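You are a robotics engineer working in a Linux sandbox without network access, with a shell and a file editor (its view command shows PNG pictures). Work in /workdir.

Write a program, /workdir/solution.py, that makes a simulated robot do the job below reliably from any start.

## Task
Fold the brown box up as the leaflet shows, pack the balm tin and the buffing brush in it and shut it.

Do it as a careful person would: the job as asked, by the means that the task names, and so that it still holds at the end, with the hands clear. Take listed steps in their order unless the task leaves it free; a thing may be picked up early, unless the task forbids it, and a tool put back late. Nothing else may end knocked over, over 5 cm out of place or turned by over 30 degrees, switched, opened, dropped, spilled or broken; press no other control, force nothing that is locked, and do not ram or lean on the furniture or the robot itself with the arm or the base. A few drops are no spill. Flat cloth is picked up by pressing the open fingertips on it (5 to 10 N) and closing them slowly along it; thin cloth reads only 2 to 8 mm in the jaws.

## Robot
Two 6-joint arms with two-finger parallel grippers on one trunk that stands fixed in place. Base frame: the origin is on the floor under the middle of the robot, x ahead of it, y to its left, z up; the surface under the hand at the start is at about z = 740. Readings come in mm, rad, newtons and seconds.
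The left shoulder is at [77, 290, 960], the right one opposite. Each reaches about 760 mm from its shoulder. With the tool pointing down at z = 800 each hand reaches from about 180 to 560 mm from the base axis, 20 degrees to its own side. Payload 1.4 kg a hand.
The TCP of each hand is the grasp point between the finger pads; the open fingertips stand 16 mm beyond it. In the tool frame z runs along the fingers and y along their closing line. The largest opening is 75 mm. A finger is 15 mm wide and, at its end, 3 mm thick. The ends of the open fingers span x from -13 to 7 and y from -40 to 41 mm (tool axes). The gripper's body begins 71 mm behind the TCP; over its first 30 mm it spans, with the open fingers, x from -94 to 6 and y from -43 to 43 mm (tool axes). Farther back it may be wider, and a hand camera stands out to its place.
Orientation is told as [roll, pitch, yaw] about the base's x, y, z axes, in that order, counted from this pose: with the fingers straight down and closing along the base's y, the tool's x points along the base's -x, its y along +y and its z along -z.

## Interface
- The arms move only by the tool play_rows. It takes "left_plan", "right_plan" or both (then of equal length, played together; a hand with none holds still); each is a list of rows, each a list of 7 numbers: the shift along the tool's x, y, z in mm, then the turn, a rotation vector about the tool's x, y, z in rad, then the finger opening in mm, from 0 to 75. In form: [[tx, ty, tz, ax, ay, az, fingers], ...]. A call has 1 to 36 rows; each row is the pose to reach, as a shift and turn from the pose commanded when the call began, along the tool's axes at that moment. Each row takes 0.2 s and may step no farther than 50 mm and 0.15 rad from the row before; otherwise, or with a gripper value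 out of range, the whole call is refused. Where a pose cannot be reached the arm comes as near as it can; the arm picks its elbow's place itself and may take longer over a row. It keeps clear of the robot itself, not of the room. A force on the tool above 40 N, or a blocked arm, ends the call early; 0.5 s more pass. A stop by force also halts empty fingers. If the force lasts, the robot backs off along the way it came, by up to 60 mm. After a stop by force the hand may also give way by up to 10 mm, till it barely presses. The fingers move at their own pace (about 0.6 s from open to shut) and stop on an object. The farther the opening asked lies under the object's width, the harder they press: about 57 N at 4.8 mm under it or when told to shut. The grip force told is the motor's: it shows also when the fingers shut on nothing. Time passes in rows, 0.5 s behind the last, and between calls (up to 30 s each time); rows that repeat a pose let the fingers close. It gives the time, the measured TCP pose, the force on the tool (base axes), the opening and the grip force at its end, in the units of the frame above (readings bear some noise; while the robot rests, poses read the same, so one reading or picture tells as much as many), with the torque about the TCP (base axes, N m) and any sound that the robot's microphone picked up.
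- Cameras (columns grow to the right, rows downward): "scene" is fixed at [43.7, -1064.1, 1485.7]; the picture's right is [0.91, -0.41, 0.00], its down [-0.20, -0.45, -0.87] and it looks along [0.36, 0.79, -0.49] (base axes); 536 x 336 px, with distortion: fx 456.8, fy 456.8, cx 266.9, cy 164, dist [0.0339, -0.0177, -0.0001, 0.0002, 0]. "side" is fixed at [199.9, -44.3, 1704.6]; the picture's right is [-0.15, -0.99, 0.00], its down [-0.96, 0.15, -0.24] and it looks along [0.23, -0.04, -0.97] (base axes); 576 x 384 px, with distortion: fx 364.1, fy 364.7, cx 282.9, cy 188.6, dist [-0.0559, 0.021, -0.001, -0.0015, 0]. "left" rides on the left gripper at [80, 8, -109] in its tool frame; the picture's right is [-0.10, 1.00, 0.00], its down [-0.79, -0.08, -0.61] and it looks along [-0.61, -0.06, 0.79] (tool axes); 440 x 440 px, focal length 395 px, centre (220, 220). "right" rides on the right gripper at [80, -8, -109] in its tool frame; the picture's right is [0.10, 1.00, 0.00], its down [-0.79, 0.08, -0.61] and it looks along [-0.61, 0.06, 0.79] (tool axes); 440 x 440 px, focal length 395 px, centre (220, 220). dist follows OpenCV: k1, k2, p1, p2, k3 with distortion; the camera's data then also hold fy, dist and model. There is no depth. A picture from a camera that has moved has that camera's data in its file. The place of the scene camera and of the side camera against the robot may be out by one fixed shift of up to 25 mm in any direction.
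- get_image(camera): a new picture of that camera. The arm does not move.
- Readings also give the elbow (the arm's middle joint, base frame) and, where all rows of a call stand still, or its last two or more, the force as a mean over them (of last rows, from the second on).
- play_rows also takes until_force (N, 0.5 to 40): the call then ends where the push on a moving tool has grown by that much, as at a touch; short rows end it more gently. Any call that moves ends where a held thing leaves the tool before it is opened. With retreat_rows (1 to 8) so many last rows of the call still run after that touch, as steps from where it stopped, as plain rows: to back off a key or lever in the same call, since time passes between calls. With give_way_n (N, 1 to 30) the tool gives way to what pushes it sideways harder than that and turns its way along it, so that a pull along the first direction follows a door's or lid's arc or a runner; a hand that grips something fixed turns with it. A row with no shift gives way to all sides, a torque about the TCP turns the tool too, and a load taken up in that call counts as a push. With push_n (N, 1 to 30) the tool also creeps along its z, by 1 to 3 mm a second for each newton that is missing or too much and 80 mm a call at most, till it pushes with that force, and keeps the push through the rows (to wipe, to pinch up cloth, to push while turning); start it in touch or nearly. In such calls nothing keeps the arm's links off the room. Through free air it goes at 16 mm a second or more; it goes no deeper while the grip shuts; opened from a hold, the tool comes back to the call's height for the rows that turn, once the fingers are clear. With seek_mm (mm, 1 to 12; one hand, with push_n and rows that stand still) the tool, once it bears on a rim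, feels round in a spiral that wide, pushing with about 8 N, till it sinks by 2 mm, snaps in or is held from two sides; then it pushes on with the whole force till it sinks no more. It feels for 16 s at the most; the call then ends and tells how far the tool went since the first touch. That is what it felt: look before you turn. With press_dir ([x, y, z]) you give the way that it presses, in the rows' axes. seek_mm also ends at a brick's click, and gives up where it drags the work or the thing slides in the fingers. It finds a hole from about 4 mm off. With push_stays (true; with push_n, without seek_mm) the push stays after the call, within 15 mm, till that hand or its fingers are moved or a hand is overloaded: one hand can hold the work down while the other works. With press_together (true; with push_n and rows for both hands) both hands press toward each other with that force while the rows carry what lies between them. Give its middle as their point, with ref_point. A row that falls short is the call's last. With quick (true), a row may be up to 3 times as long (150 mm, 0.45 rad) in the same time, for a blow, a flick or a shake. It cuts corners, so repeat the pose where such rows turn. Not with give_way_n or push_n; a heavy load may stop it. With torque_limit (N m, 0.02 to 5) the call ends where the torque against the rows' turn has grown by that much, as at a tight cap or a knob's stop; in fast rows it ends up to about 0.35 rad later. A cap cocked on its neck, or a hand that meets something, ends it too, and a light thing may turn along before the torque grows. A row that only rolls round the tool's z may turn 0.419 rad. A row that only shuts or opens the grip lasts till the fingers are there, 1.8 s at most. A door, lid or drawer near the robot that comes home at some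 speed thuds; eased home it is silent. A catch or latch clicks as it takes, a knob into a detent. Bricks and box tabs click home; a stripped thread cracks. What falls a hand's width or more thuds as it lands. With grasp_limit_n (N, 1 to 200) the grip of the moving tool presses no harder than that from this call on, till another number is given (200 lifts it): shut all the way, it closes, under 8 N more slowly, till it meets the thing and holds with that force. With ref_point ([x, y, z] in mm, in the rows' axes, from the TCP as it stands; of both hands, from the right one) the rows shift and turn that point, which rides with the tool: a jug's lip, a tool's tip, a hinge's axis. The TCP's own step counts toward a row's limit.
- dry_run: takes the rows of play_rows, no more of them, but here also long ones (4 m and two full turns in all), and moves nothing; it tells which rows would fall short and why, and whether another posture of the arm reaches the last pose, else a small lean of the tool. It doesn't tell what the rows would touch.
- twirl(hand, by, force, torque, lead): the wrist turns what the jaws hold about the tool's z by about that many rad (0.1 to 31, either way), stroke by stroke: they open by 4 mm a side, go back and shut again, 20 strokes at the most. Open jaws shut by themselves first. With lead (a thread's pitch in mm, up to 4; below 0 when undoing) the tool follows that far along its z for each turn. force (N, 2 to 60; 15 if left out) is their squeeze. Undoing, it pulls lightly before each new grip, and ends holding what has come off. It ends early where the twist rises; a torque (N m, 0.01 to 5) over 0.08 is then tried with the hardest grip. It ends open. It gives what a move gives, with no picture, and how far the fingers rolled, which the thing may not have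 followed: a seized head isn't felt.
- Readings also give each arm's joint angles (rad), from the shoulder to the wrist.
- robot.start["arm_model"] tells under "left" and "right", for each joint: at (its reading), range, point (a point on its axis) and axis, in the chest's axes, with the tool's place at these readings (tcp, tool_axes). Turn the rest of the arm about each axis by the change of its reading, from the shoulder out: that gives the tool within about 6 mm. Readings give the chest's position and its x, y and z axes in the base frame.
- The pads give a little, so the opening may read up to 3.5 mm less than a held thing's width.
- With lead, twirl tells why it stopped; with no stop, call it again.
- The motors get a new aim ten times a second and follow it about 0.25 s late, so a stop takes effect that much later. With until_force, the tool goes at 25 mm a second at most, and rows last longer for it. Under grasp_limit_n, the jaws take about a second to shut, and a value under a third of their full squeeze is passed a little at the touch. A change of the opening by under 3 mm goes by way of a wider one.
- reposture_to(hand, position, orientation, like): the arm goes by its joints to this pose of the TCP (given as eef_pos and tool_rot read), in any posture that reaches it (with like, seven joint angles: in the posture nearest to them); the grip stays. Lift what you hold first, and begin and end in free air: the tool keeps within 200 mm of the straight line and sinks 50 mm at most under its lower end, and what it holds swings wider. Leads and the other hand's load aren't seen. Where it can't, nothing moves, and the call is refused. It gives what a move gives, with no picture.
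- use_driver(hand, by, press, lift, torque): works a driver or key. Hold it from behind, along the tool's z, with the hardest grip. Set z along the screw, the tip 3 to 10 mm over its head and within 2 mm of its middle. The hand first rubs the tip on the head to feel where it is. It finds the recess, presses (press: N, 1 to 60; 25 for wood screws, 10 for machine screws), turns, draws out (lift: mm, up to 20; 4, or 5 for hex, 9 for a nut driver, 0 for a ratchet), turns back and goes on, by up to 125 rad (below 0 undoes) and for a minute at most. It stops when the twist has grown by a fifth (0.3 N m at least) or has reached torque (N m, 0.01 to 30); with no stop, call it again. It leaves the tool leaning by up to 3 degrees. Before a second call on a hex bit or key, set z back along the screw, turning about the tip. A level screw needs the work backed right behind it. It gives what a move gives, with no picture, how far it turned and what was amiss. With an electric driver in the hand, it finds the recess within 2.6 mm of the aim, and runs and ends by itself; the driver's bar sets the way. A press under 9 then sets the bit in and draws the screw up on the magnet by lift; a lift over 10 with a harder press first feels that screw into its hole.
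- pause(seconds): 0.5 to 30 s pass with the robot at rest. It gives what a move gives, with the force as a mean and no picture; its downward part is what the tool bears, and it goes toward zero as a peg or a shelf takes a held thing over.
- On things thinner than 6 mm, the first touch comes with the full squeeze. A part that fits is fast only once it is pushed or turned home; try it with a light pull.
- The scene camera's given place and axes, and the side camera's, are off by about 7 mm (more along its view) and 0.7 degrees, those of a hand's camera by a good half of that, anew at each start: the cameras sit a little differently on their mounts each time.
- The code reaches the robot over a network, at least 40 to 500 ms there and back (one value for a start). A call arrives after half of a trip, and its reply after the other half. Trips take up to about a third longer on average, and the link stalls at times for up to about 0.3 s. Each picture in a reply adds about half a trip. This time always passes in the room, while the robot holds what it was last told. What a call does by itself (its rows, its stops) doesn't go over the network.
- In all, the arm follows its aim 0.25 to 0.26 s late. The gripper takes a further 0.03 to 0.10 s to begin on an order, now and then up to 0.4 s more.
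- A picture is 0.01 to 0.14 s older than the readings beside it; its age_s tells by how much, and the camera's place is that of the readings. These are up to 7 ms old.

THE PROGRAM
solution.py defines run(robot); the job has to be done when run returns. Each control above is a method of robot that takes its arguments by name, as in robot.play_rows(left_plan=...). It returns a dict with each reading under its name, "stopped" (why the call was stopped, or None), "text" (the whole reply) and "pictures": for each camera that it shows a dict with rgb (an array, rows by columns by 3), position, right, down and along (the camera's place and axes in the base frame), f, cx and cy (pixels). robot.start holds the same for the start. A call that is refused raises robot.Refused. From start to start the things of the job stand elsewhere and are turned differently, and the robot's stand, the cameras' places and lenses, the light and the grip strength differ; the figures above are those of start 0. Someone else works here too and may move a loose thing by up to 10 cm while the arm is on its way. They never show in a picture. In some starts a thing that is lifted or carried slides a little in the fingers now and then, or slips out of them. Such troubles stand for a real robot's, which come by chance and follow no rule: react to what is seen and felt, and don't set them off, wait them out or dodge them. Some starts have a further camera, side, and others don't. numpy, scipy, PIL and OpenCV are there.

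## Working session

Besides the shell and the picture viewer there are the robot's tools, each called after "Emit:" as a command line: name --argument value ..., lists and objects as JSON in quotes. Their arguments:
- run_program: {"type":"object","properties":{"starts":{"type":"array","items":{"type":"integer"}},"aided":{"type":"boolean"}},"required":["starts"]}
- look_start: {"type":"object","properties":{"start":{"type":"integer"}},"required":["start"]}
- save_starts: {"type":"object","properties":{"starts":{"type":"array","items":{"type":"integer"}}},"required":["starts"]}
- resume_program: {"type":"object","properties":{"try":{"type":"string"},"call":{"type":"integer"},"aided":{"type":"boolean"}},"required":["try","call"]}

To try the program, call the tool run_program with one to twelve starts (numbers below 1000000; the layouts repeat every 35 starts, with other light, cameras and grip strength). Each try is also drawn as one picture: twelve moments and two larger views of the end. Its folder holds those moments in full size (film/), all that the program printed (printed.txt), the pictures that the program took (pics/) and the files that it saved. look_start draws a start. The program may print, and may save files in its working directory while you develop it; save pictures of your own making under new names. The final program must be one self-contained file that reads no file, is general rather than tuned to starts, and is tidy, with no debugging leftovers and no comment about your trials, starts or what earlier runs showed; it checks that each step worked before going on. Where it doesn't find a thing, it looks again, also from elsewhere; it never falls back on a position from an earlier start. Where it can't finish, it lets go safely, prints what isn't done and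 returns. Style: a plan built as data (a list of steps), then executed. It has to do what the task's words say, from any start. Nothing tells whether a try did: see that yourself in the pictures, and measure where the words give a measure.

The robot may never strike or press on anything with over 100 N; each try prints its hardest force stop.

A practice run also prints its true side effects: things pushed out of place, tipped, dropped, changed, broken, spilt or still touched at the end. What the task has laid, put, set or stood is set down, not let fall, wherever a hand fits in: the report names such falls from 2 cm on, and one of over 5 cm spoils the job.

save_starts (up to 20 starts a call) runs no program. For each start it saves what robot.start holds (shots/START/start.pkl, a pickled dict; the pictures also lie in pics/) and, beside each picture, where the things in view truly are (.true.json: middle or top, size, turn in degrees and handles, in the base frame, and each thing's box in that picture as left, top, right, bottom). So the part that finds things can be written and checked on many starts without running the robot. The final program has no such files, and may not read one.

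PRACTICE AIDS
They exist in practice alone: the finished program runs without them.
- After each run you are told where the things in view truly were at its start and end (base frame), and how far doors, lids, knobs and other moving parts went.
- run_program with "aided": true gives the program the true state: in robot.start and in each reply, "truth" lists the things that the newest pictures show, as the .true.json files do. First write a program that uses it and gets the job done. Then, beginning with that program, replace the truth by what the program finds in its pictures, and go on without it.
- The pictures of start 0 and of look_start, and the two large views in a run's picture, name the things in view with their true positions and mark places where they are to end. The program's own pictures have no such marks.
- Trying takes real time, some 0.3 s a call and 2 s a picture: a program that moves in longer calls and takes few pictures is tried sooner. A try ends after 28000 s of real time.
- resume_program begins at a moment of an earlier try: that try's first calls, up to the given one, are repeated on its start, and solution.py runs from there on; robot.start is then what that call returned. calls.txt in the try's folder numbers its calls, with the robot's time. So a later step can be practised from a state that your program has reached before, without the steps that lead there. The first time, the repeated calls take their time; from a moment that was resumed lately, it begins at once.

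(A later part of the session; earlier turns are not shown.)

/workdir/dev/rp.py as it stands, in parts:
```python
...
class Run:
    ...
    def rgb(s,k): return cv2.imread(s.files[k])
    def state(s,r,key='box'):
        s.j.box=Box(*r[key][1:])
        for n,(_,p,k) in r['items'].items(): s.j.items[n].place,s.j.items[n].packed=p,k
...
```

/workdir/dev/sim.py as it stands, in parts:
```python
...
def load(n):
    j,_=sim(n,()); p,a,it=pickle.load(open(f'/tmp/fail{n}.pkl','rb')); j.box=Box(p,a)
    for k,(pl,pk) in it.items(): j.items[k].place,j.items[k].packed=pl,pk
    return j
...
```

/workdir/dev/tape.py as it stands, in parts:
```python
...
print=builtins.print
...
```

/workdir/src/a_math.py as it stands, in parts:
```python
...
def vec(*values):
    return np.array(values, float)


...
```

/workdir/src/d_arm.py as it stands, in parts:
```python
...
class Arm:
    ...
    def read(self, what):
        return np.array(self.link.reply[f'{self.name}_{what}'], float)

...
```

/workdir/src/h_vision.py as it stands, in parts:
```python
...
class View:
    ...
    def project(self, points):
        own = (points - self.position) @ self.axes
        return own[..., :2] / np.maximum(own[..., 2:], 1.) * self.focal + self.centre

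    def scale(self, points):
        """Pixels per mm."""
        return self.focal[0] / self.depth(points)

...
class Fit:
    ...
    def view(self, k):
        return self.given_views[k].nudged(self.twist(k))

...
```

```bash
cd /workdir; export OMP_NUM_THREADS=1 OPENBLAS_NUM_THREADS=1; python3 dev/tape.py 087_start40 0 0; python3 - <<'E'
import pickle
S=pickle.load(open('/workdir/runs/088_start48/store.pkl','rb'))
for e in S['tape']:
    if 546<e['n']<562: print(e['n'],e['who'][:2],e['a'],e['items'].get('brush'),e['r']['left_eef_pos'],e['r']['left_finger_gap'],[l for l in e['r']['text'].split('\n') if 'heard' in l or 'stopped' in l])
print([(s[0],s[1]) for s in S['shots'] if s[1]>546])
print([t for t in S['shots'][-1][3] if 'brush' in t['name']])
E
python3 dev/tape.py 088_start62 714 790 fw wt iw rfe lfe | grep -v hover; head -3 runs/088_start62/log.txt
```

```text
547 ['swing', 'go'] {'left_plan': 8} [543.0, 93.0, 754.0] [506.2, 100.3, 846.8] 74.9 []
549 ['pick_up', 'run'] {'left_plan': 4} [543.0, 93.0, 754.0] [543.3, 92.7, 809.1] 74.9 []
550 ['hover', 'pick_up'] {'left_plan': 3} [543.0, 93.0, 754.0] [545.4, 90.6, 798.3] 74.9 []
551 ['hover', 'pick_up'] {'left_plan': 2} [543.0, 93.0, 754.0] [541.1, 89.4, 793.1] 74.9 []
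552 ['hover', 'pick_up'] {'left_plan': 2} [543.0, 93.0, 754.0] [543.4, 87.4, 795.9] 74.9 []
553 ['pick_up', 'run'] {'left_plan': 4} [543.0, 93.0, 754.0] [542.5, 88.2, 770.7] 74.9 []
554 ['grip', 'pick_up'] {'left_plan': 3} [543.0, 92.0, 754.0] [542.9, 88.1, 769.8] 34.8 []
555 ['pick_up', 'run'] {'left_plan': 5} [544.0, 91.0, 810.0] [545.6, 87.9, 827.4] 34.8 []
556 ['swing', 'go'] {'left_plan': 9} [557.0, -10.0, 754.0] [462.9, -10.1, 845.3] 0.0 ['stopped in row 8 (left hand): the held thing left the tool; the commanded pose is now the measured one']
557 ['rise', 'free_hands'] {'left_plan': 6} [557.0, -10.0, 754.0] [465.1, -8.9, 909.5] 0.0 []
558 ['swing', 'go'] {'left_plan': 3} [557.0, -10.0, 754.0] [394.9, -22.2, 917.7] 74.9 []
561 ['swing', 'go'] {'left_plan': 26} [557.0, -10.0, 754.0] [81.6, 567.3, 1041.5] 74.9 []
[('left', 548), ('left', 559), ('scene', 560), ('right', 563), ('right', 565), ('scene', 566), ('left', 569), ('left', 571), ('right', 574), ('right', 576), ('scene', 578), ('left', 580), ('left', 582), ('right', 585), ('right', 587), ('scene', 589), ('left', 591), ('left', 593), ('right', 596), ('right', 598), ('scene', 600)]
[{'name': 'buffing brush', 'centre': [557.0, -10.0, 754.0], 'size': [104.0, 36.0, 29.0], 'yaw': -48.0, 'tilt': 180, 'foot_top_z': [740.0, 769.0]}]
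720 L land -49,33,3 F0,0,17 g0 lag14,-2,15 a42,53,55,84,84   
721 L grip -50,33,1 F-3,1,24 g0 lag13,-2,13 a42,53,55,84,84   

724 R run 57,-116,56 F0,1,2 g52 lag2,2,4 a42,53,55,84,84   
725 R track 54,-116,42 F-2,-1,3 g52 lag-1,4,3 a42,53,55,84,84   
726 R track 56,-117,41 F-4,0,1 g52 lag0,4,3 a42,53,55,84,84   
727 R run 53,-80,35 F0,-1,-4 g38 lag-1,2,0 a52,53,61,88,87   
728 R track 53,-80,35 F0,-1,-3 g38 lag-1,2,0 a52,53,61,88,87   
729 R track 54,-68,47 F4,1,-4 g39 lag-1,1,0 a71,50,58,88,87   
730 R track 55,-66,44 F-2,-2,1 g37 lag0,4,5 a73,50,58,88,87   
731 R track 55,-70,36 F-2,-6,13 g34 lag1,1,8 a67,52,59,87,87   
732 R track 54,-70,33 F2,-7,22 g29 lag1,-1,14 a70,55,63,87,87   
733 R track 51,-72,25 F3,-7,34 g27 lag-2,-5,20 a73,47,78,90,90   
734 R track 52,-72,25 F1,-5,39 g27 lag-5,-8,24 a74,47,78,89,89   
735 R run 53,-75,27 F4,-1,29 g18 lag-2,2,18 a78,26,103,89,89   
736 R grip 53,-71,28 F1,-3,29 g6 lag-2,6,18 a91,24,135,90,90   
737 R run 53,-71,27 F2,-3,37 g7 lag-2,2,5 a90,28,128,90,90   
738 L unload -45,31,8 F-5,0,2 g0 lag-18,4,-18 a90,29,128,90,90   
739 L rise -46,31,52 F0,1,-2 g0 lag-1,0,-5 a90,30,128,90,90 tilt1  
743 L land -66,-69,48 F-5,-1,15 g0 lag17,0,22 a90,37,125,90,90 tilt1  
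744 L grip -67,-69,44 F-5,0,18 g0 lag16,0,19 a89,63,105,90,90 tilt4  
745 L grip -70,-68,37 F-6,0,25 g0 lag13,1,11 a89,75,95,90,90 tilt5  
746 R grip -91,-162,8 F-3,1,1 g18 lag-3,-4,-15 a58,43,71,85,85 box-80,47,77 tilt126  
747 R grip -89,-163,7 F-4,4,1 g0 lag-1,-5,-16 a58,43,71,85,85 tilt126  
748 R grip -89,-163,7 F-1,2,1 g16 lag-1,-5,-16 a58,43,71,85,85 tilt126  
749 R grip -89,-163,7 F-2,1,1 g0 lag-2,-5,-16 a58,43,71,85,85 tilt126  
750 R grip -89,-163,7 F-2,1,2 g13 lag-2,-5,-16 a58,43,71,85,85 tilt126  
751 R grip -89,-163,7 F-2,1,2 g40 lag-2,-5,-16 a58,43,71,85,85 tilt126  
752 R rise -89,-165,63 F0,0,-1 g40 lag0,1,-4 a57,43,71,84,85 box0,3,0 tilt123  
753 L rise -115,-8,37 F0,0,-2 g0 lag3,8,-13 a57,43,71,84,85 tilt123  
754 R grip -91,-165,64 F-1,0,-2 g70 lag-1,1,1 a57,43,71,84,85 tilt123  
755 R rise -60,-236,133 F0,0,-3 g70 lag1,-1,-2 a52,43,71,84,84 box71,17,-27 tilt143  
756 L rise -160,-63,106 F0,0,-3 g0 lag0,-2,-1 a52,43,71,84,84 box-16,-4,15 tilt147  
survey off [-6.46 -1.96 -0.94]  calls 55
lift right side R 1.0/1.0
   glance #0 d[6 2]+0
```

View /workdir/runs/088_start48/film.png

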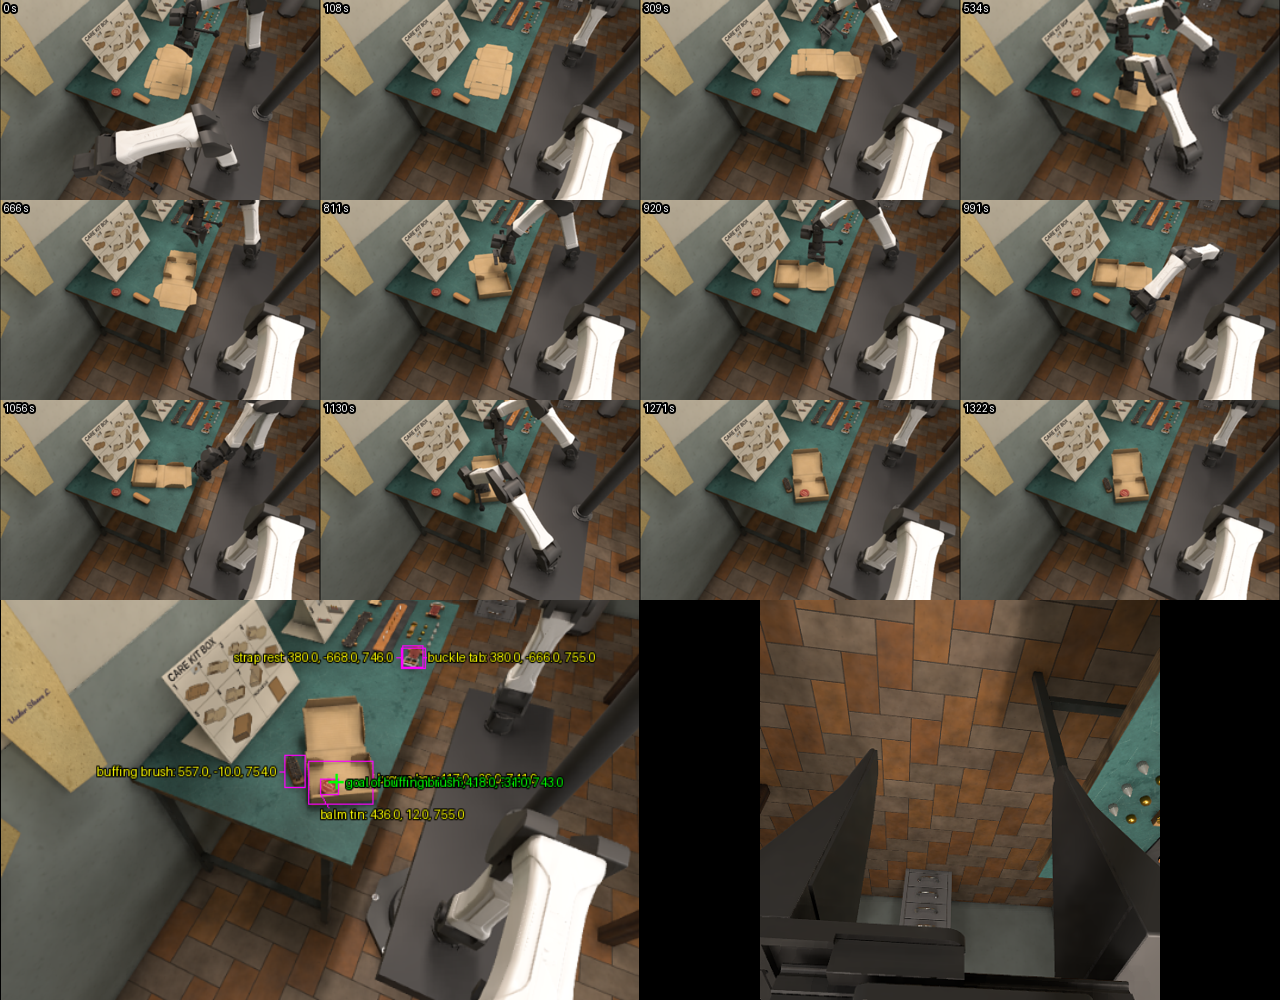

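```bash
cd /workdir; export OMP_NUM_THREADS=1 OPENBLAS_NUM_THREADS=1; cat > /tmp/q.py <<'E'
import sys; sys.argv=['x']
exec(open('/workdir/dev/rp.py').read())
R=Run('088_start48'); n=len(R.shots); ims=[]
R.state(R.records[-1],'got')
for k in range(n-21,n):
    v=R.view(k); p=v.project(vec(557,-10,760)+R.off*vec(1,1,0)); im=R.rgb(k)
    if 20<p[0]<im.shape[1]-20 and 20<p[1]<im.shape[0]-20:
        s=int(110*v.scale(vec(557,-10,760))); c=cv2.getRectSubPix(im,(2*s,2*s),(float(p[0]),float(p[1]))); ims.append(cv2.resize(c,(240,240))); print(k,v.camera,p.round(),v.brightness[int(p[1]),int(p[0])],im[int(p[1]),int(p[0])])
ims=ims[:10]; ims+=[ims[0]*0]*(10-len(ims))
cv2.imwrite('/workdir/v/a.png',np.vstack([np.hstack(ims[:5]),np.hstack(ims[5:])]))
E
python3 /tmp/q.py; sed -n 1,95p src/h_vision.py
```

```text
143 left [ 55. 148.] 109.0 [ 98 109  75]
144 left [395. 108.] 79.0 [60 69 79]
145 scene [246. 141.] 56.0 [45 50 56]
146 right [ 49. 140.] 12.0 [ 2  7 12]
147 right [370. 249.] 42.0 [38 40 42]
148 scene [246. 141.] 58.0 [47 51 58]
149 left [ 71. 248.] 53.0 [46 49 53]
151 right [370. 307.] 25.0 [20 24 25]
152 right [339. 286.] 30.0 [21 27 30]
153 scene [246. 141.] 59.0 [48 53 59]
154 left [ 78. 290.] 38.0 [26 33 38]
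155 left [334. 298.] 42.0 [29 35 42]
157 right [254. 371.] 110.0 [ 55  83 110]
158 scene [246. 141.] 60.0 [47 52 60]
159 left [ 33. 234.] 90.0 [71 80 90]
160 left [313. 268.] 87.0 [65 74 87]
161 right [159. 332.] 130.0 [ 74 104 130]
163 scene [246. 141.] 59.0 [47 52 59]
# ---------------------------------------------------------------- pictures

BENCH_COLOUR = vec(.67, 1, .94)


def colour_balanced(rgb):
    green = rgb[(rgb[..., 0] < .84 * rgb[..., 1]) & (rgb[..., 1] > 50)]
    if len(green) < 3000:
        return rgb
    return rgb * np.float32(BENCH_COLOUR / np.median(green / green[:, 1:2], 0))


class View:
    """A picture without distortion, the place of its camera, and the colour of each pixel."""

    def __init__(self, camera, picture):
        self.camera = camera
        self.position, self.axes = camera_pose(picture)
        self.focal, self.centre = vec(picture['f'], picture.get('fy', picture['f'])), vec(picture['cx'], picture['cy'])
        lens = np.c_[np.diag([*self.focal, 0])[:, :2], [*self.centre, 1]]
        rgb = cv2.undistort(np.float32(picture['rgb']), lens, vec(*picture.get('dist', [0] * 5)))
        self.seen = cv2.erode(np.uint8(rgb.sum(-1) > 0), np.ones((3, 3)))
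        r, g, b = np.moveaxis(colour_balanced(cv2.GaussianBlur(rgb, (0, 0), .7) + 1), 2, 0)
        self.warmth = r - .555 * (g + b)            # zero half way between card and bench
        self.green = (r < .85 * g) & (b < 1.15 * g) & (g > 22)
        self.red = (r > 1.5 * g) & (b > .64 * g) & (r > 50)
        self.tan = (r > 1.3 * b) & (r > 1.04 * g) & (r > 65) & ~self.red
        self.pale = (r > 105) & (r < 1.3 * b) & (r > .95 * g)
        self.redness = 1.08 * np.log(r) - np.log(g)     # wood has more of it than card, in light and in shade
        self.brightness = rgb.max(-1)
        self.evidence = self.q = None

    def posed(self, position, axes):
        view = copy.copy(self)
        view.position, view.axes = position, axes
        return view

    def nudged(self, twist):
        """With the camera shifted (mm) and turned (mrad)."""
        return self.posed(self.position + twist[:3], turn(twist[3:6] / 1000) @ self.axes)

    def depth(self, points):
        return np.maximum((points - self.position) @ self.axes[:, 2], 1.)

    def project(self, points):
        own = (points - self.position) @ self.axes
        return own[..., :2] / np.maximum(own[..., 2:], 1.) * self.focal + self.centre

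    def scale(self, points):
        """Pixels per mm."""
        return self.focal[0] / self.depth(points)

    def at(self, image, pixels):
        return ndimage.map_coordinates(np.float32(image), np.moveaxis(pixels, -1, 0)[::-1], order=1)

    def onto_table(self, rays):
        return self.position + rays * (TABLE - self.position[2]) / np.minimum(rays[..., 2:], -1e-3)

    def on_table(self):
        """Where each pixel's ray meets the table's plane."""
        rays = (grid(*map(np.arange, self.seen.shape))[..., ::-1] - self.centre) / self.focal
        return self.onto_table(np.dstack([rays, np.ones(self.seen.shape)]) @ self.axes.T)

    def drawn(self, solids):
        """A mask of convex solids, each given by its corners."""
        mask = np.zeros(self.seen.shape, np.uint8)
        for corners in solids:
            if self.depth(corners).min() > 15:
                cv2.fillConvexPoly(mask, cv2.convexHull(np.int32(self.project(corners) * 16)), 1, shift=4)
        return mask

    def hide(self, centres, radii):
        """Marks as unseen what lies behind these balls."""
        for pixel, radius, scale, depth in zip(self.project(centres), radii, self.scale(centres), self.depth(centres)):
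            if depth > radius + 8:
                cv2.circle(self.seen, np.int32(pixel).tolist(), int(radius * scale) + 2, 0, -1)

    def weigh(self, room=None, items=()):
        """Finds which pixels speak for card (1) and against it (-1): floor, leaflet and items say nothing."""
        points = self.on_table()
        if room:
            bench = (room.on_top(points) > 6) & (look_up(room.from_tall, points) > 5)
        else:
            ahead = (points[..., 0] > SLAB_FRONT) & (norm(points[..., :2]) < 1200)
            green = np.argwhere(cv2.erode(np.uint8(self.green & ahead), np.ones((7, 7))))[:, ::-1]
            bench = np.zeros(self.seen.shape, np.uint8)
            if len(green):
                cv2.fillConvexPoly(bench, cv2.convexHull(np.int32(green)), 1)
        free = 1 - self.drawn(item.to_world(item.cloud() * 1.2) for item in items)
        self.evidence = (np.float32(self.tan) * bench * free - self.green) * self.seen
        return self


# ---------------------------------------------------------------- finding the box in pictures
```

View /workdir/v/a.png

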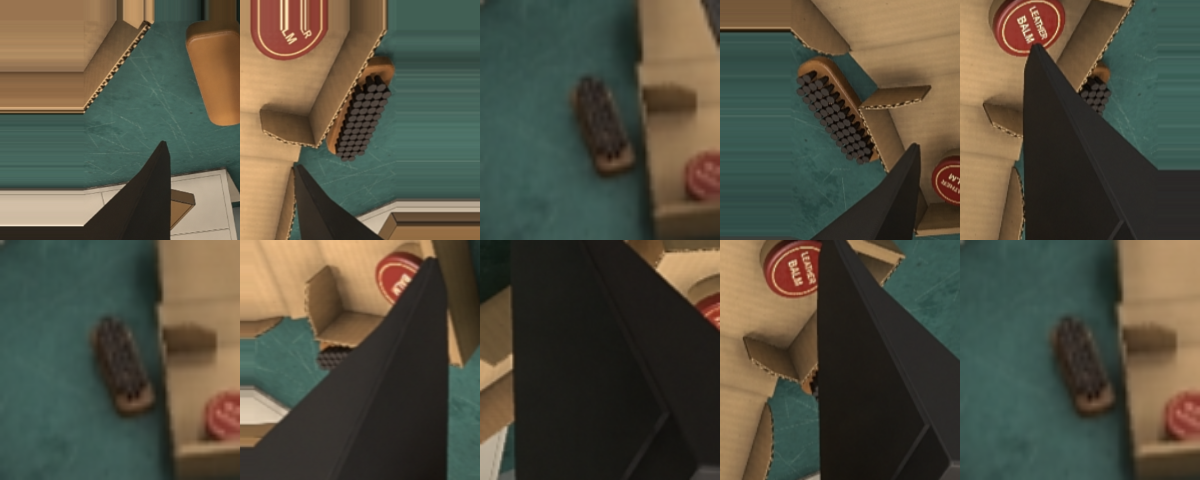

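View /workdir/runs/088_start62/film.png

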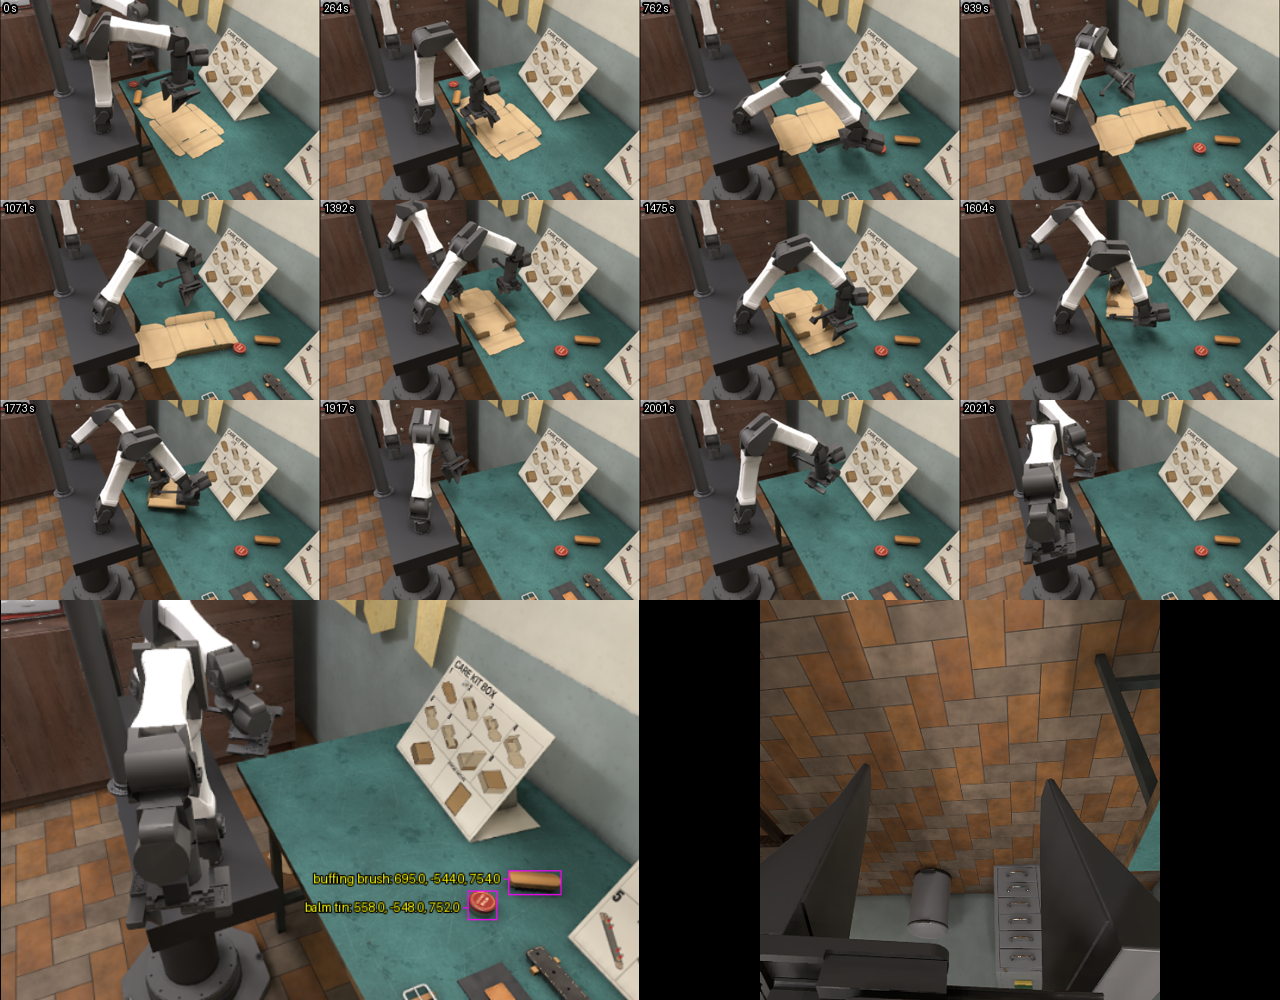

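```bash
cd /workdir && wc -l src/*.py && ls tools dev | head -80 && cat tools/mk.sh
```

```text
    94 src/a_math.py
   164 src/b_kin.py
   187 src/c_box.py
   226 src/d_arm.py
   242 src/e_moves.py
    59 src/f_room.py
   199 src/g_plan.py
   450 src/h_vision.py
   159 src/i1_work.py
   249 src/i2_look.py
   317 src/i3_job.py
   386 src/j_steps.py
    12 src/k_run.py
  2744 total
dev:
all.py
cal0.py
cam.py
e1.py
e10.py
e11.py
e12.py
e13.py
e14.py
e15.py
e16.py
e17.py
e18.py
e19.py
e2.py
e20.py
e21.py
e22.py
e23.py
e24.py
e25.py
e26.py
e27.py
e28.py
e29.py
e3.py
e30.py
e31.py
e32.py
e33.py
e34.py
e35.py
e36.py
e37.py
e38.py
e39.py
e4.py
e40.py
e41.py
e42.py
e43.py
e44.py
e45.py
e46.py
e47.py
e48.py
e49.py
e5.py
e50.py
e51.py
e52.py
e6.py
e7.py
e8.py
e9.py
exp.py
exp2.py
exp3.py
f1.py
f2.py
feas.py
fit0.py
kin.py
l1.py
layouts.pkl
lib0.py
lifts.py
model.py
off.py
r1.py
r2.py
replay.py
resume.py
rooms.pkl
rp.py
s1.py
s2.py
sim.py
tape.py
#!/bin/bash
cd /workdir; cat src/*.py dev/x.py dev/resume.py dev/$1.py > solution.py; python3 -c "import ast;ast.parse(open('solution.py').read())"
```

```bash
cd /workdir && cat src/j_steps.py src/k_run.py
```

```text
# ---------------------------------------------------------------- the steps

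LIFTED = 17.        # degrees: from here on a finger fits under a panel
EARS_SPLAY = -13.   # degrees: the blank bends the ears outwards when their side is folded far over
SETTING_TIME = 8.   # seconds that a crease needs to take its set
BASE_SPOTS = ((0, 0), (50, 35), (-50, 35), (50, -30), (-50, -30), (0, 45))
LID_SPOTS = ((0, 180), (55, 220), (-55, 220))


def holding_moves(job, arm, spots, boxes):
    """Moves that hold the card down on one of the spots, clear of the box in all these shapes."""
    moves = [Move(way, [way, way.moved(HOVER * UP)], tilt * .003, [way.tip])
             for way, tilt in pressing_ways(spots, CARD)]
    return clear_moves(arm.name, moves, np.vstack([job.cloud(box) for box in boxes]), 4.)


class Step:
    """A step tells whether it is done, lists the ways in which the hands can do it, and runs one of them."""

    title, watched = '', ()
    picky = .1      # a choice must be worth this much, or the box is moved first
    tries = 9

    def teams(self, job):
        """After a failure, chance gets a say in which way is tried next."""
        teams = []
        for arm in job.arms.values():
            moves, *duties = self.moves(job, arm)
            for move in moves + [aid for aids, _ in sum(duties, []) for aid in aids]:
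                move.cost += job.dice.uniform(0, .3 * job.failures)
            teams.append(Team(arm, job.other(arm), moves, *duties))
        return teams

    def preparation(self, job):
        """An action that may help where the hands can't do the step as things lie."""
        return None

    def outcomes(self, job):
        """Shapes that the box may have sprung into, far from the one that it is taken to have."""
        return ()


class Lift(Step):
    picky = .3
    tries = 14

    def __init__(self, name, least=LIFTED):
        self.name, self.least = name, least
        self.title, self.watched = f'lift the {name} off the table', tuple(creases(name, 0))

    def done(self, job):
        return job.box.bend(self.name) >= self.least + min(4 * job.misses[self.name], 8)

    def moves(self, job, arm):
        moves = []
        for pitch, flip, along in itertools.product(PITCHES[:5], FLIPS, (0, 20, -20)):
            pinch = Pinch(self.name, pitch, flip, along)
            start, end = pinch.start(0), pinch.rolled(25, pinch.top)
            keys = [start.moved(35 * UP), start, end.moved(gap=60), end.moved(40 * UP, 75)]
            moves.append(Move(pinch, keys, abs(pitch) * .018 + abs(along) * .002,
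                              [start.tip + side * 38 * pinch.out for side in (-1, 1)], against=pinch.out))
        return clear_moves(arm.name, moves, job.cloud(without=[self.name]), 0.),

    def run(self, job, arm, pinch):
        begun_at = max(job.box.bend(self.name), 0.)
        start = pinch.start(begun_at)
        job.approach(arm, start.moved(35 * UP))
        arm.land(start.on(job.box), HOLD_FORCE)
        plumb = pressing_aim(arm.name, arm.q) @ job.box.axes @ pinch.out > JAM
        arm.grip(0, 2, grasp_limit_n=12, **arm.downward(HOLD_FORCE - 2 * plumb, plumb))
        c, s = cos_sin(begun_at)
        anchor = arm.gap - pinch.length * c - 1.5 * s
        if anchor < 7:
            raise Trouble(f'the finger missed the edge of the {self.name}')
        slack = start.tip - pinch.way(anchor, arm.gap, -2.6, 0).tip
        job.follow(arm, [pinch.rolled(anchor, angle, begun_at).moved(slack, force=-10 * UP - 2 * pinch.out)
                         for angle in np.arange(begun_at + 2.5, pinch.top + 1, 2.5)],
                   grasp_limit_n=18 if begun_at < 8 else 12, **arm.downward(HOLD_FORCE + 2 * (not plumb), plumb))
        if arm.gap > pinch.length - 3:
            job.link.wait(SETTING_TIME / 2)
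        arm.grip(min(arm.gap + 20, 75.), grasp_limit_n=200)
        arm.rise(40)
        job.box = job.box.bent(creases(self.name, max(22, begun_at + 6)))


class Fold(Step):
    """Bends a panel well past upright, so that it springs back to about upright."""

    def __init__(self, name, top, least):
        self.name, self.top, self.least = name, top, least
        self.ears = [ear for ear, panel in PANELS.items() if panel.parent == name and 'ear' in ear]
        self.title, self.watched = f'fold the {name}', (name, *self.ears)

    def done(self, job):
        return job.box.bend(self.name) >= self.least

    @staticmethod
    def keys(box, grip, top):
        return (grip.open_ways(box)[::2] + [grip.way(box, a) for a in np.linspace(grip.lowest(box), top, 4)[1:]]
                + [grip.way(box, rest_after(top), 30., 40)])

    def moves(self, job, arm):
        """Each grip bends as far over as what stands on the other side lets it."""
        panel, cloud, moves = PANELS[self.name], job.cloud(without=[self.name]), []
        grips = edge_grips(job.box, self.name, PITCHES, (0, 18, -18))
        for less in (0, 3, 6):
            moves += clear_moves(arm.name, [
                Move((grip, self.top - less), self.keys(job.box, grip, self.top - less), grip.cost + .03 * less,
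                     [panel.hinge, panel.hinge - 80 * panel.outward]) for grip in grips], cloud)
            grips = [grip for grip in grips if all(move.how[0] is not grip for move in moves)]
        return moves,

    def run(self, job, arm, how, holding=None):
        grip, top = how
        if holding:
            job.approach_holding(arm, grip.open_ways(job.box)[0], holding)
        else:
            job.approach(arm, grip.open_ways(job.box)[0])
        job.close_in(arm, grip)
        job.bend(arm, grip, top)
        job.link.wait(SETTING_TIME)
        job.bend(arm, grip, rest_after(top))
        job.let_go(arm, grip)
        job.box = job.box.bent({ear: EARS_SPLAY for ear in self.ears if job.box.bend(ear) < 20})
        if holding:
            job.other(arm).rise(HOVER)


class FoldEar(Fold):
    def moves(self, job, arm):
        moves = []
        for pitch, flip in itertools.product((0, 14, -14), FLIPS):
            grip = EarGrip(job.box, self.name, pitch, flip)
            moves.append(Move((grip, self.top), self.keys(job.box, grip, self.top), abs(pitch) * .015))
        spots = BASE_SPOTS + LID_SPOTS + ((0, 95), (45, -100), (-45, -100))
        return moves, [(holding_moves(job, job.other(arm), spots, [job.box]), slice(None))]


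class RollOver(Step):
    """One hand rolls the wall over and keeps it shut; the other holds the base, and then presses the tabs home."""

    title, watched = 'roll the front wall over', ('front wall', 'wall top', 'inner wall')
    picky = -.1
    ROLLED, SPRUNG, LOW = (dict(zip(('front wall', 'wall top', 'inner wall'), angles))
                           for angles in ((89, 85, 95), (52, 40, 68), (30, 15, 30)))

    def done(self, job):
        return job.link.clicks > 0 and job.box.bend('front wall') > LOCKED and job.box.bend('inner wall') > 155

    def outcomes(self, job):
        return (self.ROLLED, self.SPRUNG, self.LOW) if job.link.clicks < 2 else ()

    def moves(self, job, arm):
        shapes = [job.box, job.box.bent({'front wall': 88, 'wall top': 60, 'inner wall': 40})]
        moves, presses = [], []
        for pitch, flip, along in itertools.product(PITCHES[:5], FLIPS, (0, 25, -25, 50, -50)):
            ways = roll_over_ways(job.box, pitch, flip, along)
            keys = [ways[0].moved(35 * UP), *ways[:-2:2], ways[-1], ways[-1].moved(60 * UP)]
            moves.append(Move(ways, keys, abs(pitch) * .008 + abs(along) * .002, [(0, -95)]))
        for tilt, flip, end, pitch in itertools.product((0, 12, -12), FLIPS, FLIPS, (0, 14, 28, 40)):
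            way = on_front_wall(tilt, flip, 70 * end, pitch * end, 0.)
            presses.append(Move(way, [way, way.moved(30 * UP)], abs(tilt) * .01 + pitch * .004))
        return (clear_moves(arm.name, moves, job.cloud(without=['front wall', *FRONT_EARS]), 0.),
                [(holding_moves(job, job.other(arm), BASE_SPOTS, shapes), slice(-1)), (presses, slice(-2, None))])

    def run(self, job, arm, ways, holding, pressing):
        helper = job.other(arm)
        start, goal = (helper.posture(way.on(job.box)) for way in (holding.moved(HOVER * UP), pressing.moved(30 * UP)))
        if not job.free_path(helper, goal, 0., arm.posture(ways[-1].on(job.box)), start=start):
            raise Trouble('the hands would be in each other\'s way')
        job.approach_holding(arm, ways[0].moved(35 * UP), holding)
        job.follow(arm, [ways[0].moved(10 * UP)], step=10)
        arm.settle()
        arm.track([ways[0].on(job.box)] * 2, 5)
        job.follow(arm, blended(ways[:-7]), step=6)
        arm.track([way.on(job.box) for way in ways[-8:-1]], 6, 8)
        if arm.now().tip[2] > TABLE + 30:
            raise Trouble('the fingers did not get down beside the wall')
        job.follow(arm, blended(ways[-2:]))
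        arm.grip(0, 2)
        if arm.gap > 12:
            raise Trouble('the inner wall did not go down')
        arm.settle()
        arm.follow([arm.now().moved(gap=0., force=-6 * UP)] * 2, grasp_limit_n=12)
        shift = (arm.now().seen_from(job.box).tip[1] - DOUBLE_WALL) * job.box.axes[:, 1]
        job.box = job.box.bent(self.ROLLED).at(job.box.place + shift)
        helper.rise(HOVER)
        job.travel(helper, pressing.moved(30 * UP).on(job.box))
        ClickTabs.press(job, helper, pressing)
        for gap in (12.5, 0., 16., 0., 12.5):       # to and fro, till the tabs find their slots
            if job.link.clicks < 2:
                arm.grip(gap, 4, grasp_limit_n=20)
        arm.grip(40, grasp_limit_n=200)
        arm.rise(60)
        helper.rise(50)
        if not job.link.clicks:
            job.box = job.box.bent(self.SPRUNG)


class ClickTabs(Step):
    title, watched = 'press the tabs home', RollOver.watched

    def done(self, job):
        return job.link.clicks >= 2

    def outcomes(self, job):
        return RollOver().outcomes(job)

    def moves(self, job, arm):
        moves = []
        for tilt, flip, along in itertools.product((0, 12, -12, 25, -25), FLIPS, (0, 8, -8)):
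            way = on_front_wall(tilt, flip, along)
            moves.append(Move(way, [way.moved(35 * UP), way], abs(tilt) * .012 + abs(along) * .01,
                              [(-60, -70), (60, -70)]))
        return moves,

    def run(self, job, arm, way):
        job.approach(arm, way.moved(35 * UP))
        self.press(job, arm, way)
        arm.rise(50)

    @staticmethod
    def press(job, arm, way):
        arm.land(way.on(job.box), 20)
        if job.link.clicks < 2:
            arm.grip(way.gap, 8, **arm.downward(30))


class RaiseLid(Step):
    """Creases the back wall by lifting the lid at a wing; a finger then fits under the lid."""

    title, watched = 'raise the lid and the back wall', ('back wall', 'lid')
    TOP = 70.

    def done(self, job):
        return job.box.bend('back wall') >= 22

    def shapes(self, box):
        return [box.bent({'back wall': angle, 'lid': box.bend('lid')})
                for angle in np.linspace(box.bend('back wall'), self.TOP, 13)]

    def moves(self, job, arm):
        shapes, moves = self.shapes(job.box), []
        for name, pitch, flip in itertools.product(WINGS, PITCHES, FLIPS):
            grip = Grip(job.box, name, pitch, flip)
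            if clear_moves(arm.name, [Move(grip, grip.open_ways(job.box))], job.cloud(without=[name])):
                keys = grip.open_ways(job.box)[::2] + [grip.way(box) for box in shapes[4::4]]
                moves.append(Move(grip, keys + [grip.way(shapes[7], gap=30., off=40)], 0., [(80, 200), (-80, 200)]))
        return moves, [(holding_moves(job, job.other(arm), BASE_SPOTS, shapes[::6]), slice(None))]

    def run(self, job, arm, grip, holding):
        job.approach_holding(arm, grip.open_ways(job.box)[0], holding)
        job.close_in(arm, grip)
        shapes = self.shapes(job.box)
        job.follow(arm, [grip.way(box) for box in shapes], step=12)
        job.link.wait(SETTING_TIME)
        rest = [box for box in shapes if box.bend('back wall') >= rest_after(self.TOP) - 4]
        job.follow(arm, [grip.way(box) for box in rest[::-1]], step=12)
        job.box = rest[0]
        job.let_go(arm, grip)
        job.other(arm).rise(HOVER)


class Pack(Step):
    def __init__(self, name):
        self.name, self.title = name, f'pack the {name}'

    def done(self, job):
        return job.items[self.name].packed

    def preparation(self, job):
        return job.fetching(job.items[self.name])

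    @staticmethod
    def spots(job, item):
        """Places for the item in the box, with the room that it has there."""
        if item.round:
            places = grid([-36, 36], [-20, -6, 8], np.radians(np.arange(0, 360, 30))).reshape(-1, 3)
        else:
            places = np.array([(x, y, np.radians(yaw + half)) for half in (0, 180) for x, y, yaw in (
                (44, 5, 90), (-44, 5, 90), (38, 5, 75), (-38, 5, 75), (38, 5, 105), (-38, 5, 105), (0, 36, 0))])
        cloud = job.cloud()
        others = cKDTree(cloud[cloud[:, 2] > 3 * CARD, :2])
        rooms = others.query(on_places(places, np.vstack([item.outline(), item.outline() / 2]))[..., :2])[0].min(1)
        return [(place, room) for place, room in zip(places, rooms) if room > 4.5]

    def moves(self, job, arm):
        item, moves = job.items[self.name], []
        spots = self.spots(job, item)
        for grasp, tilt in grasps(item):
            score = job.picking(arm, item, grasp)[0]
            for place, room in spots if score > 0 else ():
                down = grasp.on(item.at(place)).moved((CARD - TABLE) * UP, item.size[1] + 14)
                moves.append(Move((grasp, place), [down.moved(CARRY_HEIGHT * UP), down],
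                                  tilt * .005 + max(15 - room, 0) * .02, limit=score))
        return clear_moves(arm.name, moves, job.cloud(), 3.),

    def run(self, job, arm, how):
        item, (grasp, spot) = job.items[self.name], how
        job.pick_up(arm, item, grasp)
        job.carry_to(job.box.place_of(spot))
        job.glance_at_box(arm)
        job.set_down(job.box.place_of(spot), CARD)
        item.packed = True


class Shut(Step):
    """One hand holds the front wall down while the other brings the lid over; it then tucks the flap in."""

    title, watched = 'shut the lid', ('back wall', 'lid', 'flap')
    HELD, SHUT = {'back wall': 90, 'lid': LID_HELD}, {'back wall': 88, 'lid': 93, 'flap': 87}

    def done(self, job):
        lid = job.box.bend('back wall') + job.box.bend('lid')
        return lid > 175 and job.box.bend('flap') > 70

    def outcomes(self, job):
        return [{'back wall': back, 'lid': lid, 'flap': 75} for back in (45, 65, 85) for lid in (20, 42, 64, 84)]

    def moves(self, job, arm):
        moves = []
        for pitch, flip, along, tilt in itertools.product(PITCHES[:5], FLIPS, (0, 25, -25), (32, 42)):
            ways = lid_raising_ways(job.box, across_box(pitch, flip, -tilt), along)
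            moves.append(Move(ways, [ways[0].moved(50 * UP), ways[1], ways[3], ways[6], ways[-1]],
                              abs(pitch) * .008 + abs(along) * .004 + (tilt - 32) * .01, [(80, 180), (-80, 180)]))
        holds, tucks = [], []
        for tilt, (pitch, gap) in itertools.product((30, 40), ((0, 75.), (14, 0.), (-14, 0.), (28, 0.), (-28, 0.))):
            way = on_front_wall(tilt, 1, 0, pitch, gap)
            holds.append(Move(way, [way, way.back(HOVER)], bool(pitch) * .1 + abs(pitch) * .005))
        for pitch, flip, along in itertools.product(PITCHES[:5], FLIPS, (0, 15, -15)):
            ways = tucking_ways(job.box, pitch, flip, along)
            tucks.append(Move(ways, [ways[0], ways[2], ways[5], ways[-1]], abs(pitch) * .008 + abs(along) * .004))
        return (clear_moves(arm.name, moves, job.cloud(without=['back wall'])),
                [(holds, slice(None)), (tucks, slice(-1, None))])

    def run(self, job, arm, ways, holding, tuck):
        helper = job.other(arm)
        job.bring_both(arm, ways[0].moved(50 * UP), holding.back(HOVER))
        job.glance(helper)
        helper.land(holding.on(job.box), 14)
        job.follow(arm, ways[:1], step=12)
        arm.settle()
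        job.follow(arm, blended(ways), step=8)
        arm.track([ways[-1].on(job.box)] * 2, 4)
        job.box = job.box.bent(self.HELD)
        blocked = arm.now().seen_from(job.box).tip[1] > ways[-1].tip[1] + 7
        helper.unload()
        job.follow(helper, [holding.moved(12 * UP), holding.back(HOVER).moved(-20 * EY)], step=10)
        helper.settle()
        if not blocked and any(self.tuck_in(job, helper, tuck) for _ in range(3)):
            job.link.wait(3 * SETTING_TIME)
            job.box = job.box.bent(self.SHUT)
        arm.unload()
        job.follow(arm, [ways[-1].moved(15 * EY), ways[-1].moved(vec(0, 30, 70))], step=10)
        arm.settle()
        if job.box.bend('lid') == LID_HELD:
            raise Trouble('a wing does not go in' if blocked else 'the flap does not go in')

    @staticmethod
    def tuck_in(job, arm, ways):
        """Tells whether the lid has come down on the walls; if so, the hand stays on it."""
        job.approach(arm, ways[0])
        job.follow(arm, ways[1:2], step=10)
        arm.settle()
        arm.track([way.on(job.box) for way in ways[1:-2]], 5, 14)
        job.follow(arm, blended(ways[-3:]), step=4)
        arm.grip(ways[-1].gap, 10, **arm.downward(10))
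        if arm.now().tip[2] < TABLE + ways[-1].tip[2] + 6:
            return True
        arm.rise(110)
        return False


# The leaflet's order. Each stage holds chains of steps; the chains of one stage may be done in any order.
PLAN = [
    ('the sides are folded up', [[Lift(name), Fold(name, 150, 80)] for name in SIDES]),
    ('the ears are folded in',
     [[FoldEar(f'{side} front ear', 148, 72)] for side in ('right', 'left')]
     + [[FoldEar(f'{side} back ear', 160, 84)] for side in ('right', 'left')]),
    ('the front wall is rolled over', [[Lift('inner wall', 14), RollOver(), ClickTabs()]]),
    ('the lid\'s wings are folded up', [[Lift(name), Fold(name, 156, 84)] for name in WINGS]),
    ('the lid\'s flap is folded up', [[Lift('flap'), Fold('flap', 115, 58), RaiseLid()]]),
    ('the tin and the brush are packed', [[Pack('tin'), Pack('brush')]]),
    ('the lid is shut', [[Shut()]])]




def run(robot):
    job, stages = Job(robot), list(PLAN)
    try:
        job.survey()
        while stages:
            job.complete(stages[0][1])
            print(f'Done: {stages.pop(0)[0]}.')
    except Trouble as trouble:
        print(f'Giving up, as {trouble}. Not done: {"; ".join(title for title, _ in stages)}.')
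    job.withdraw()
```

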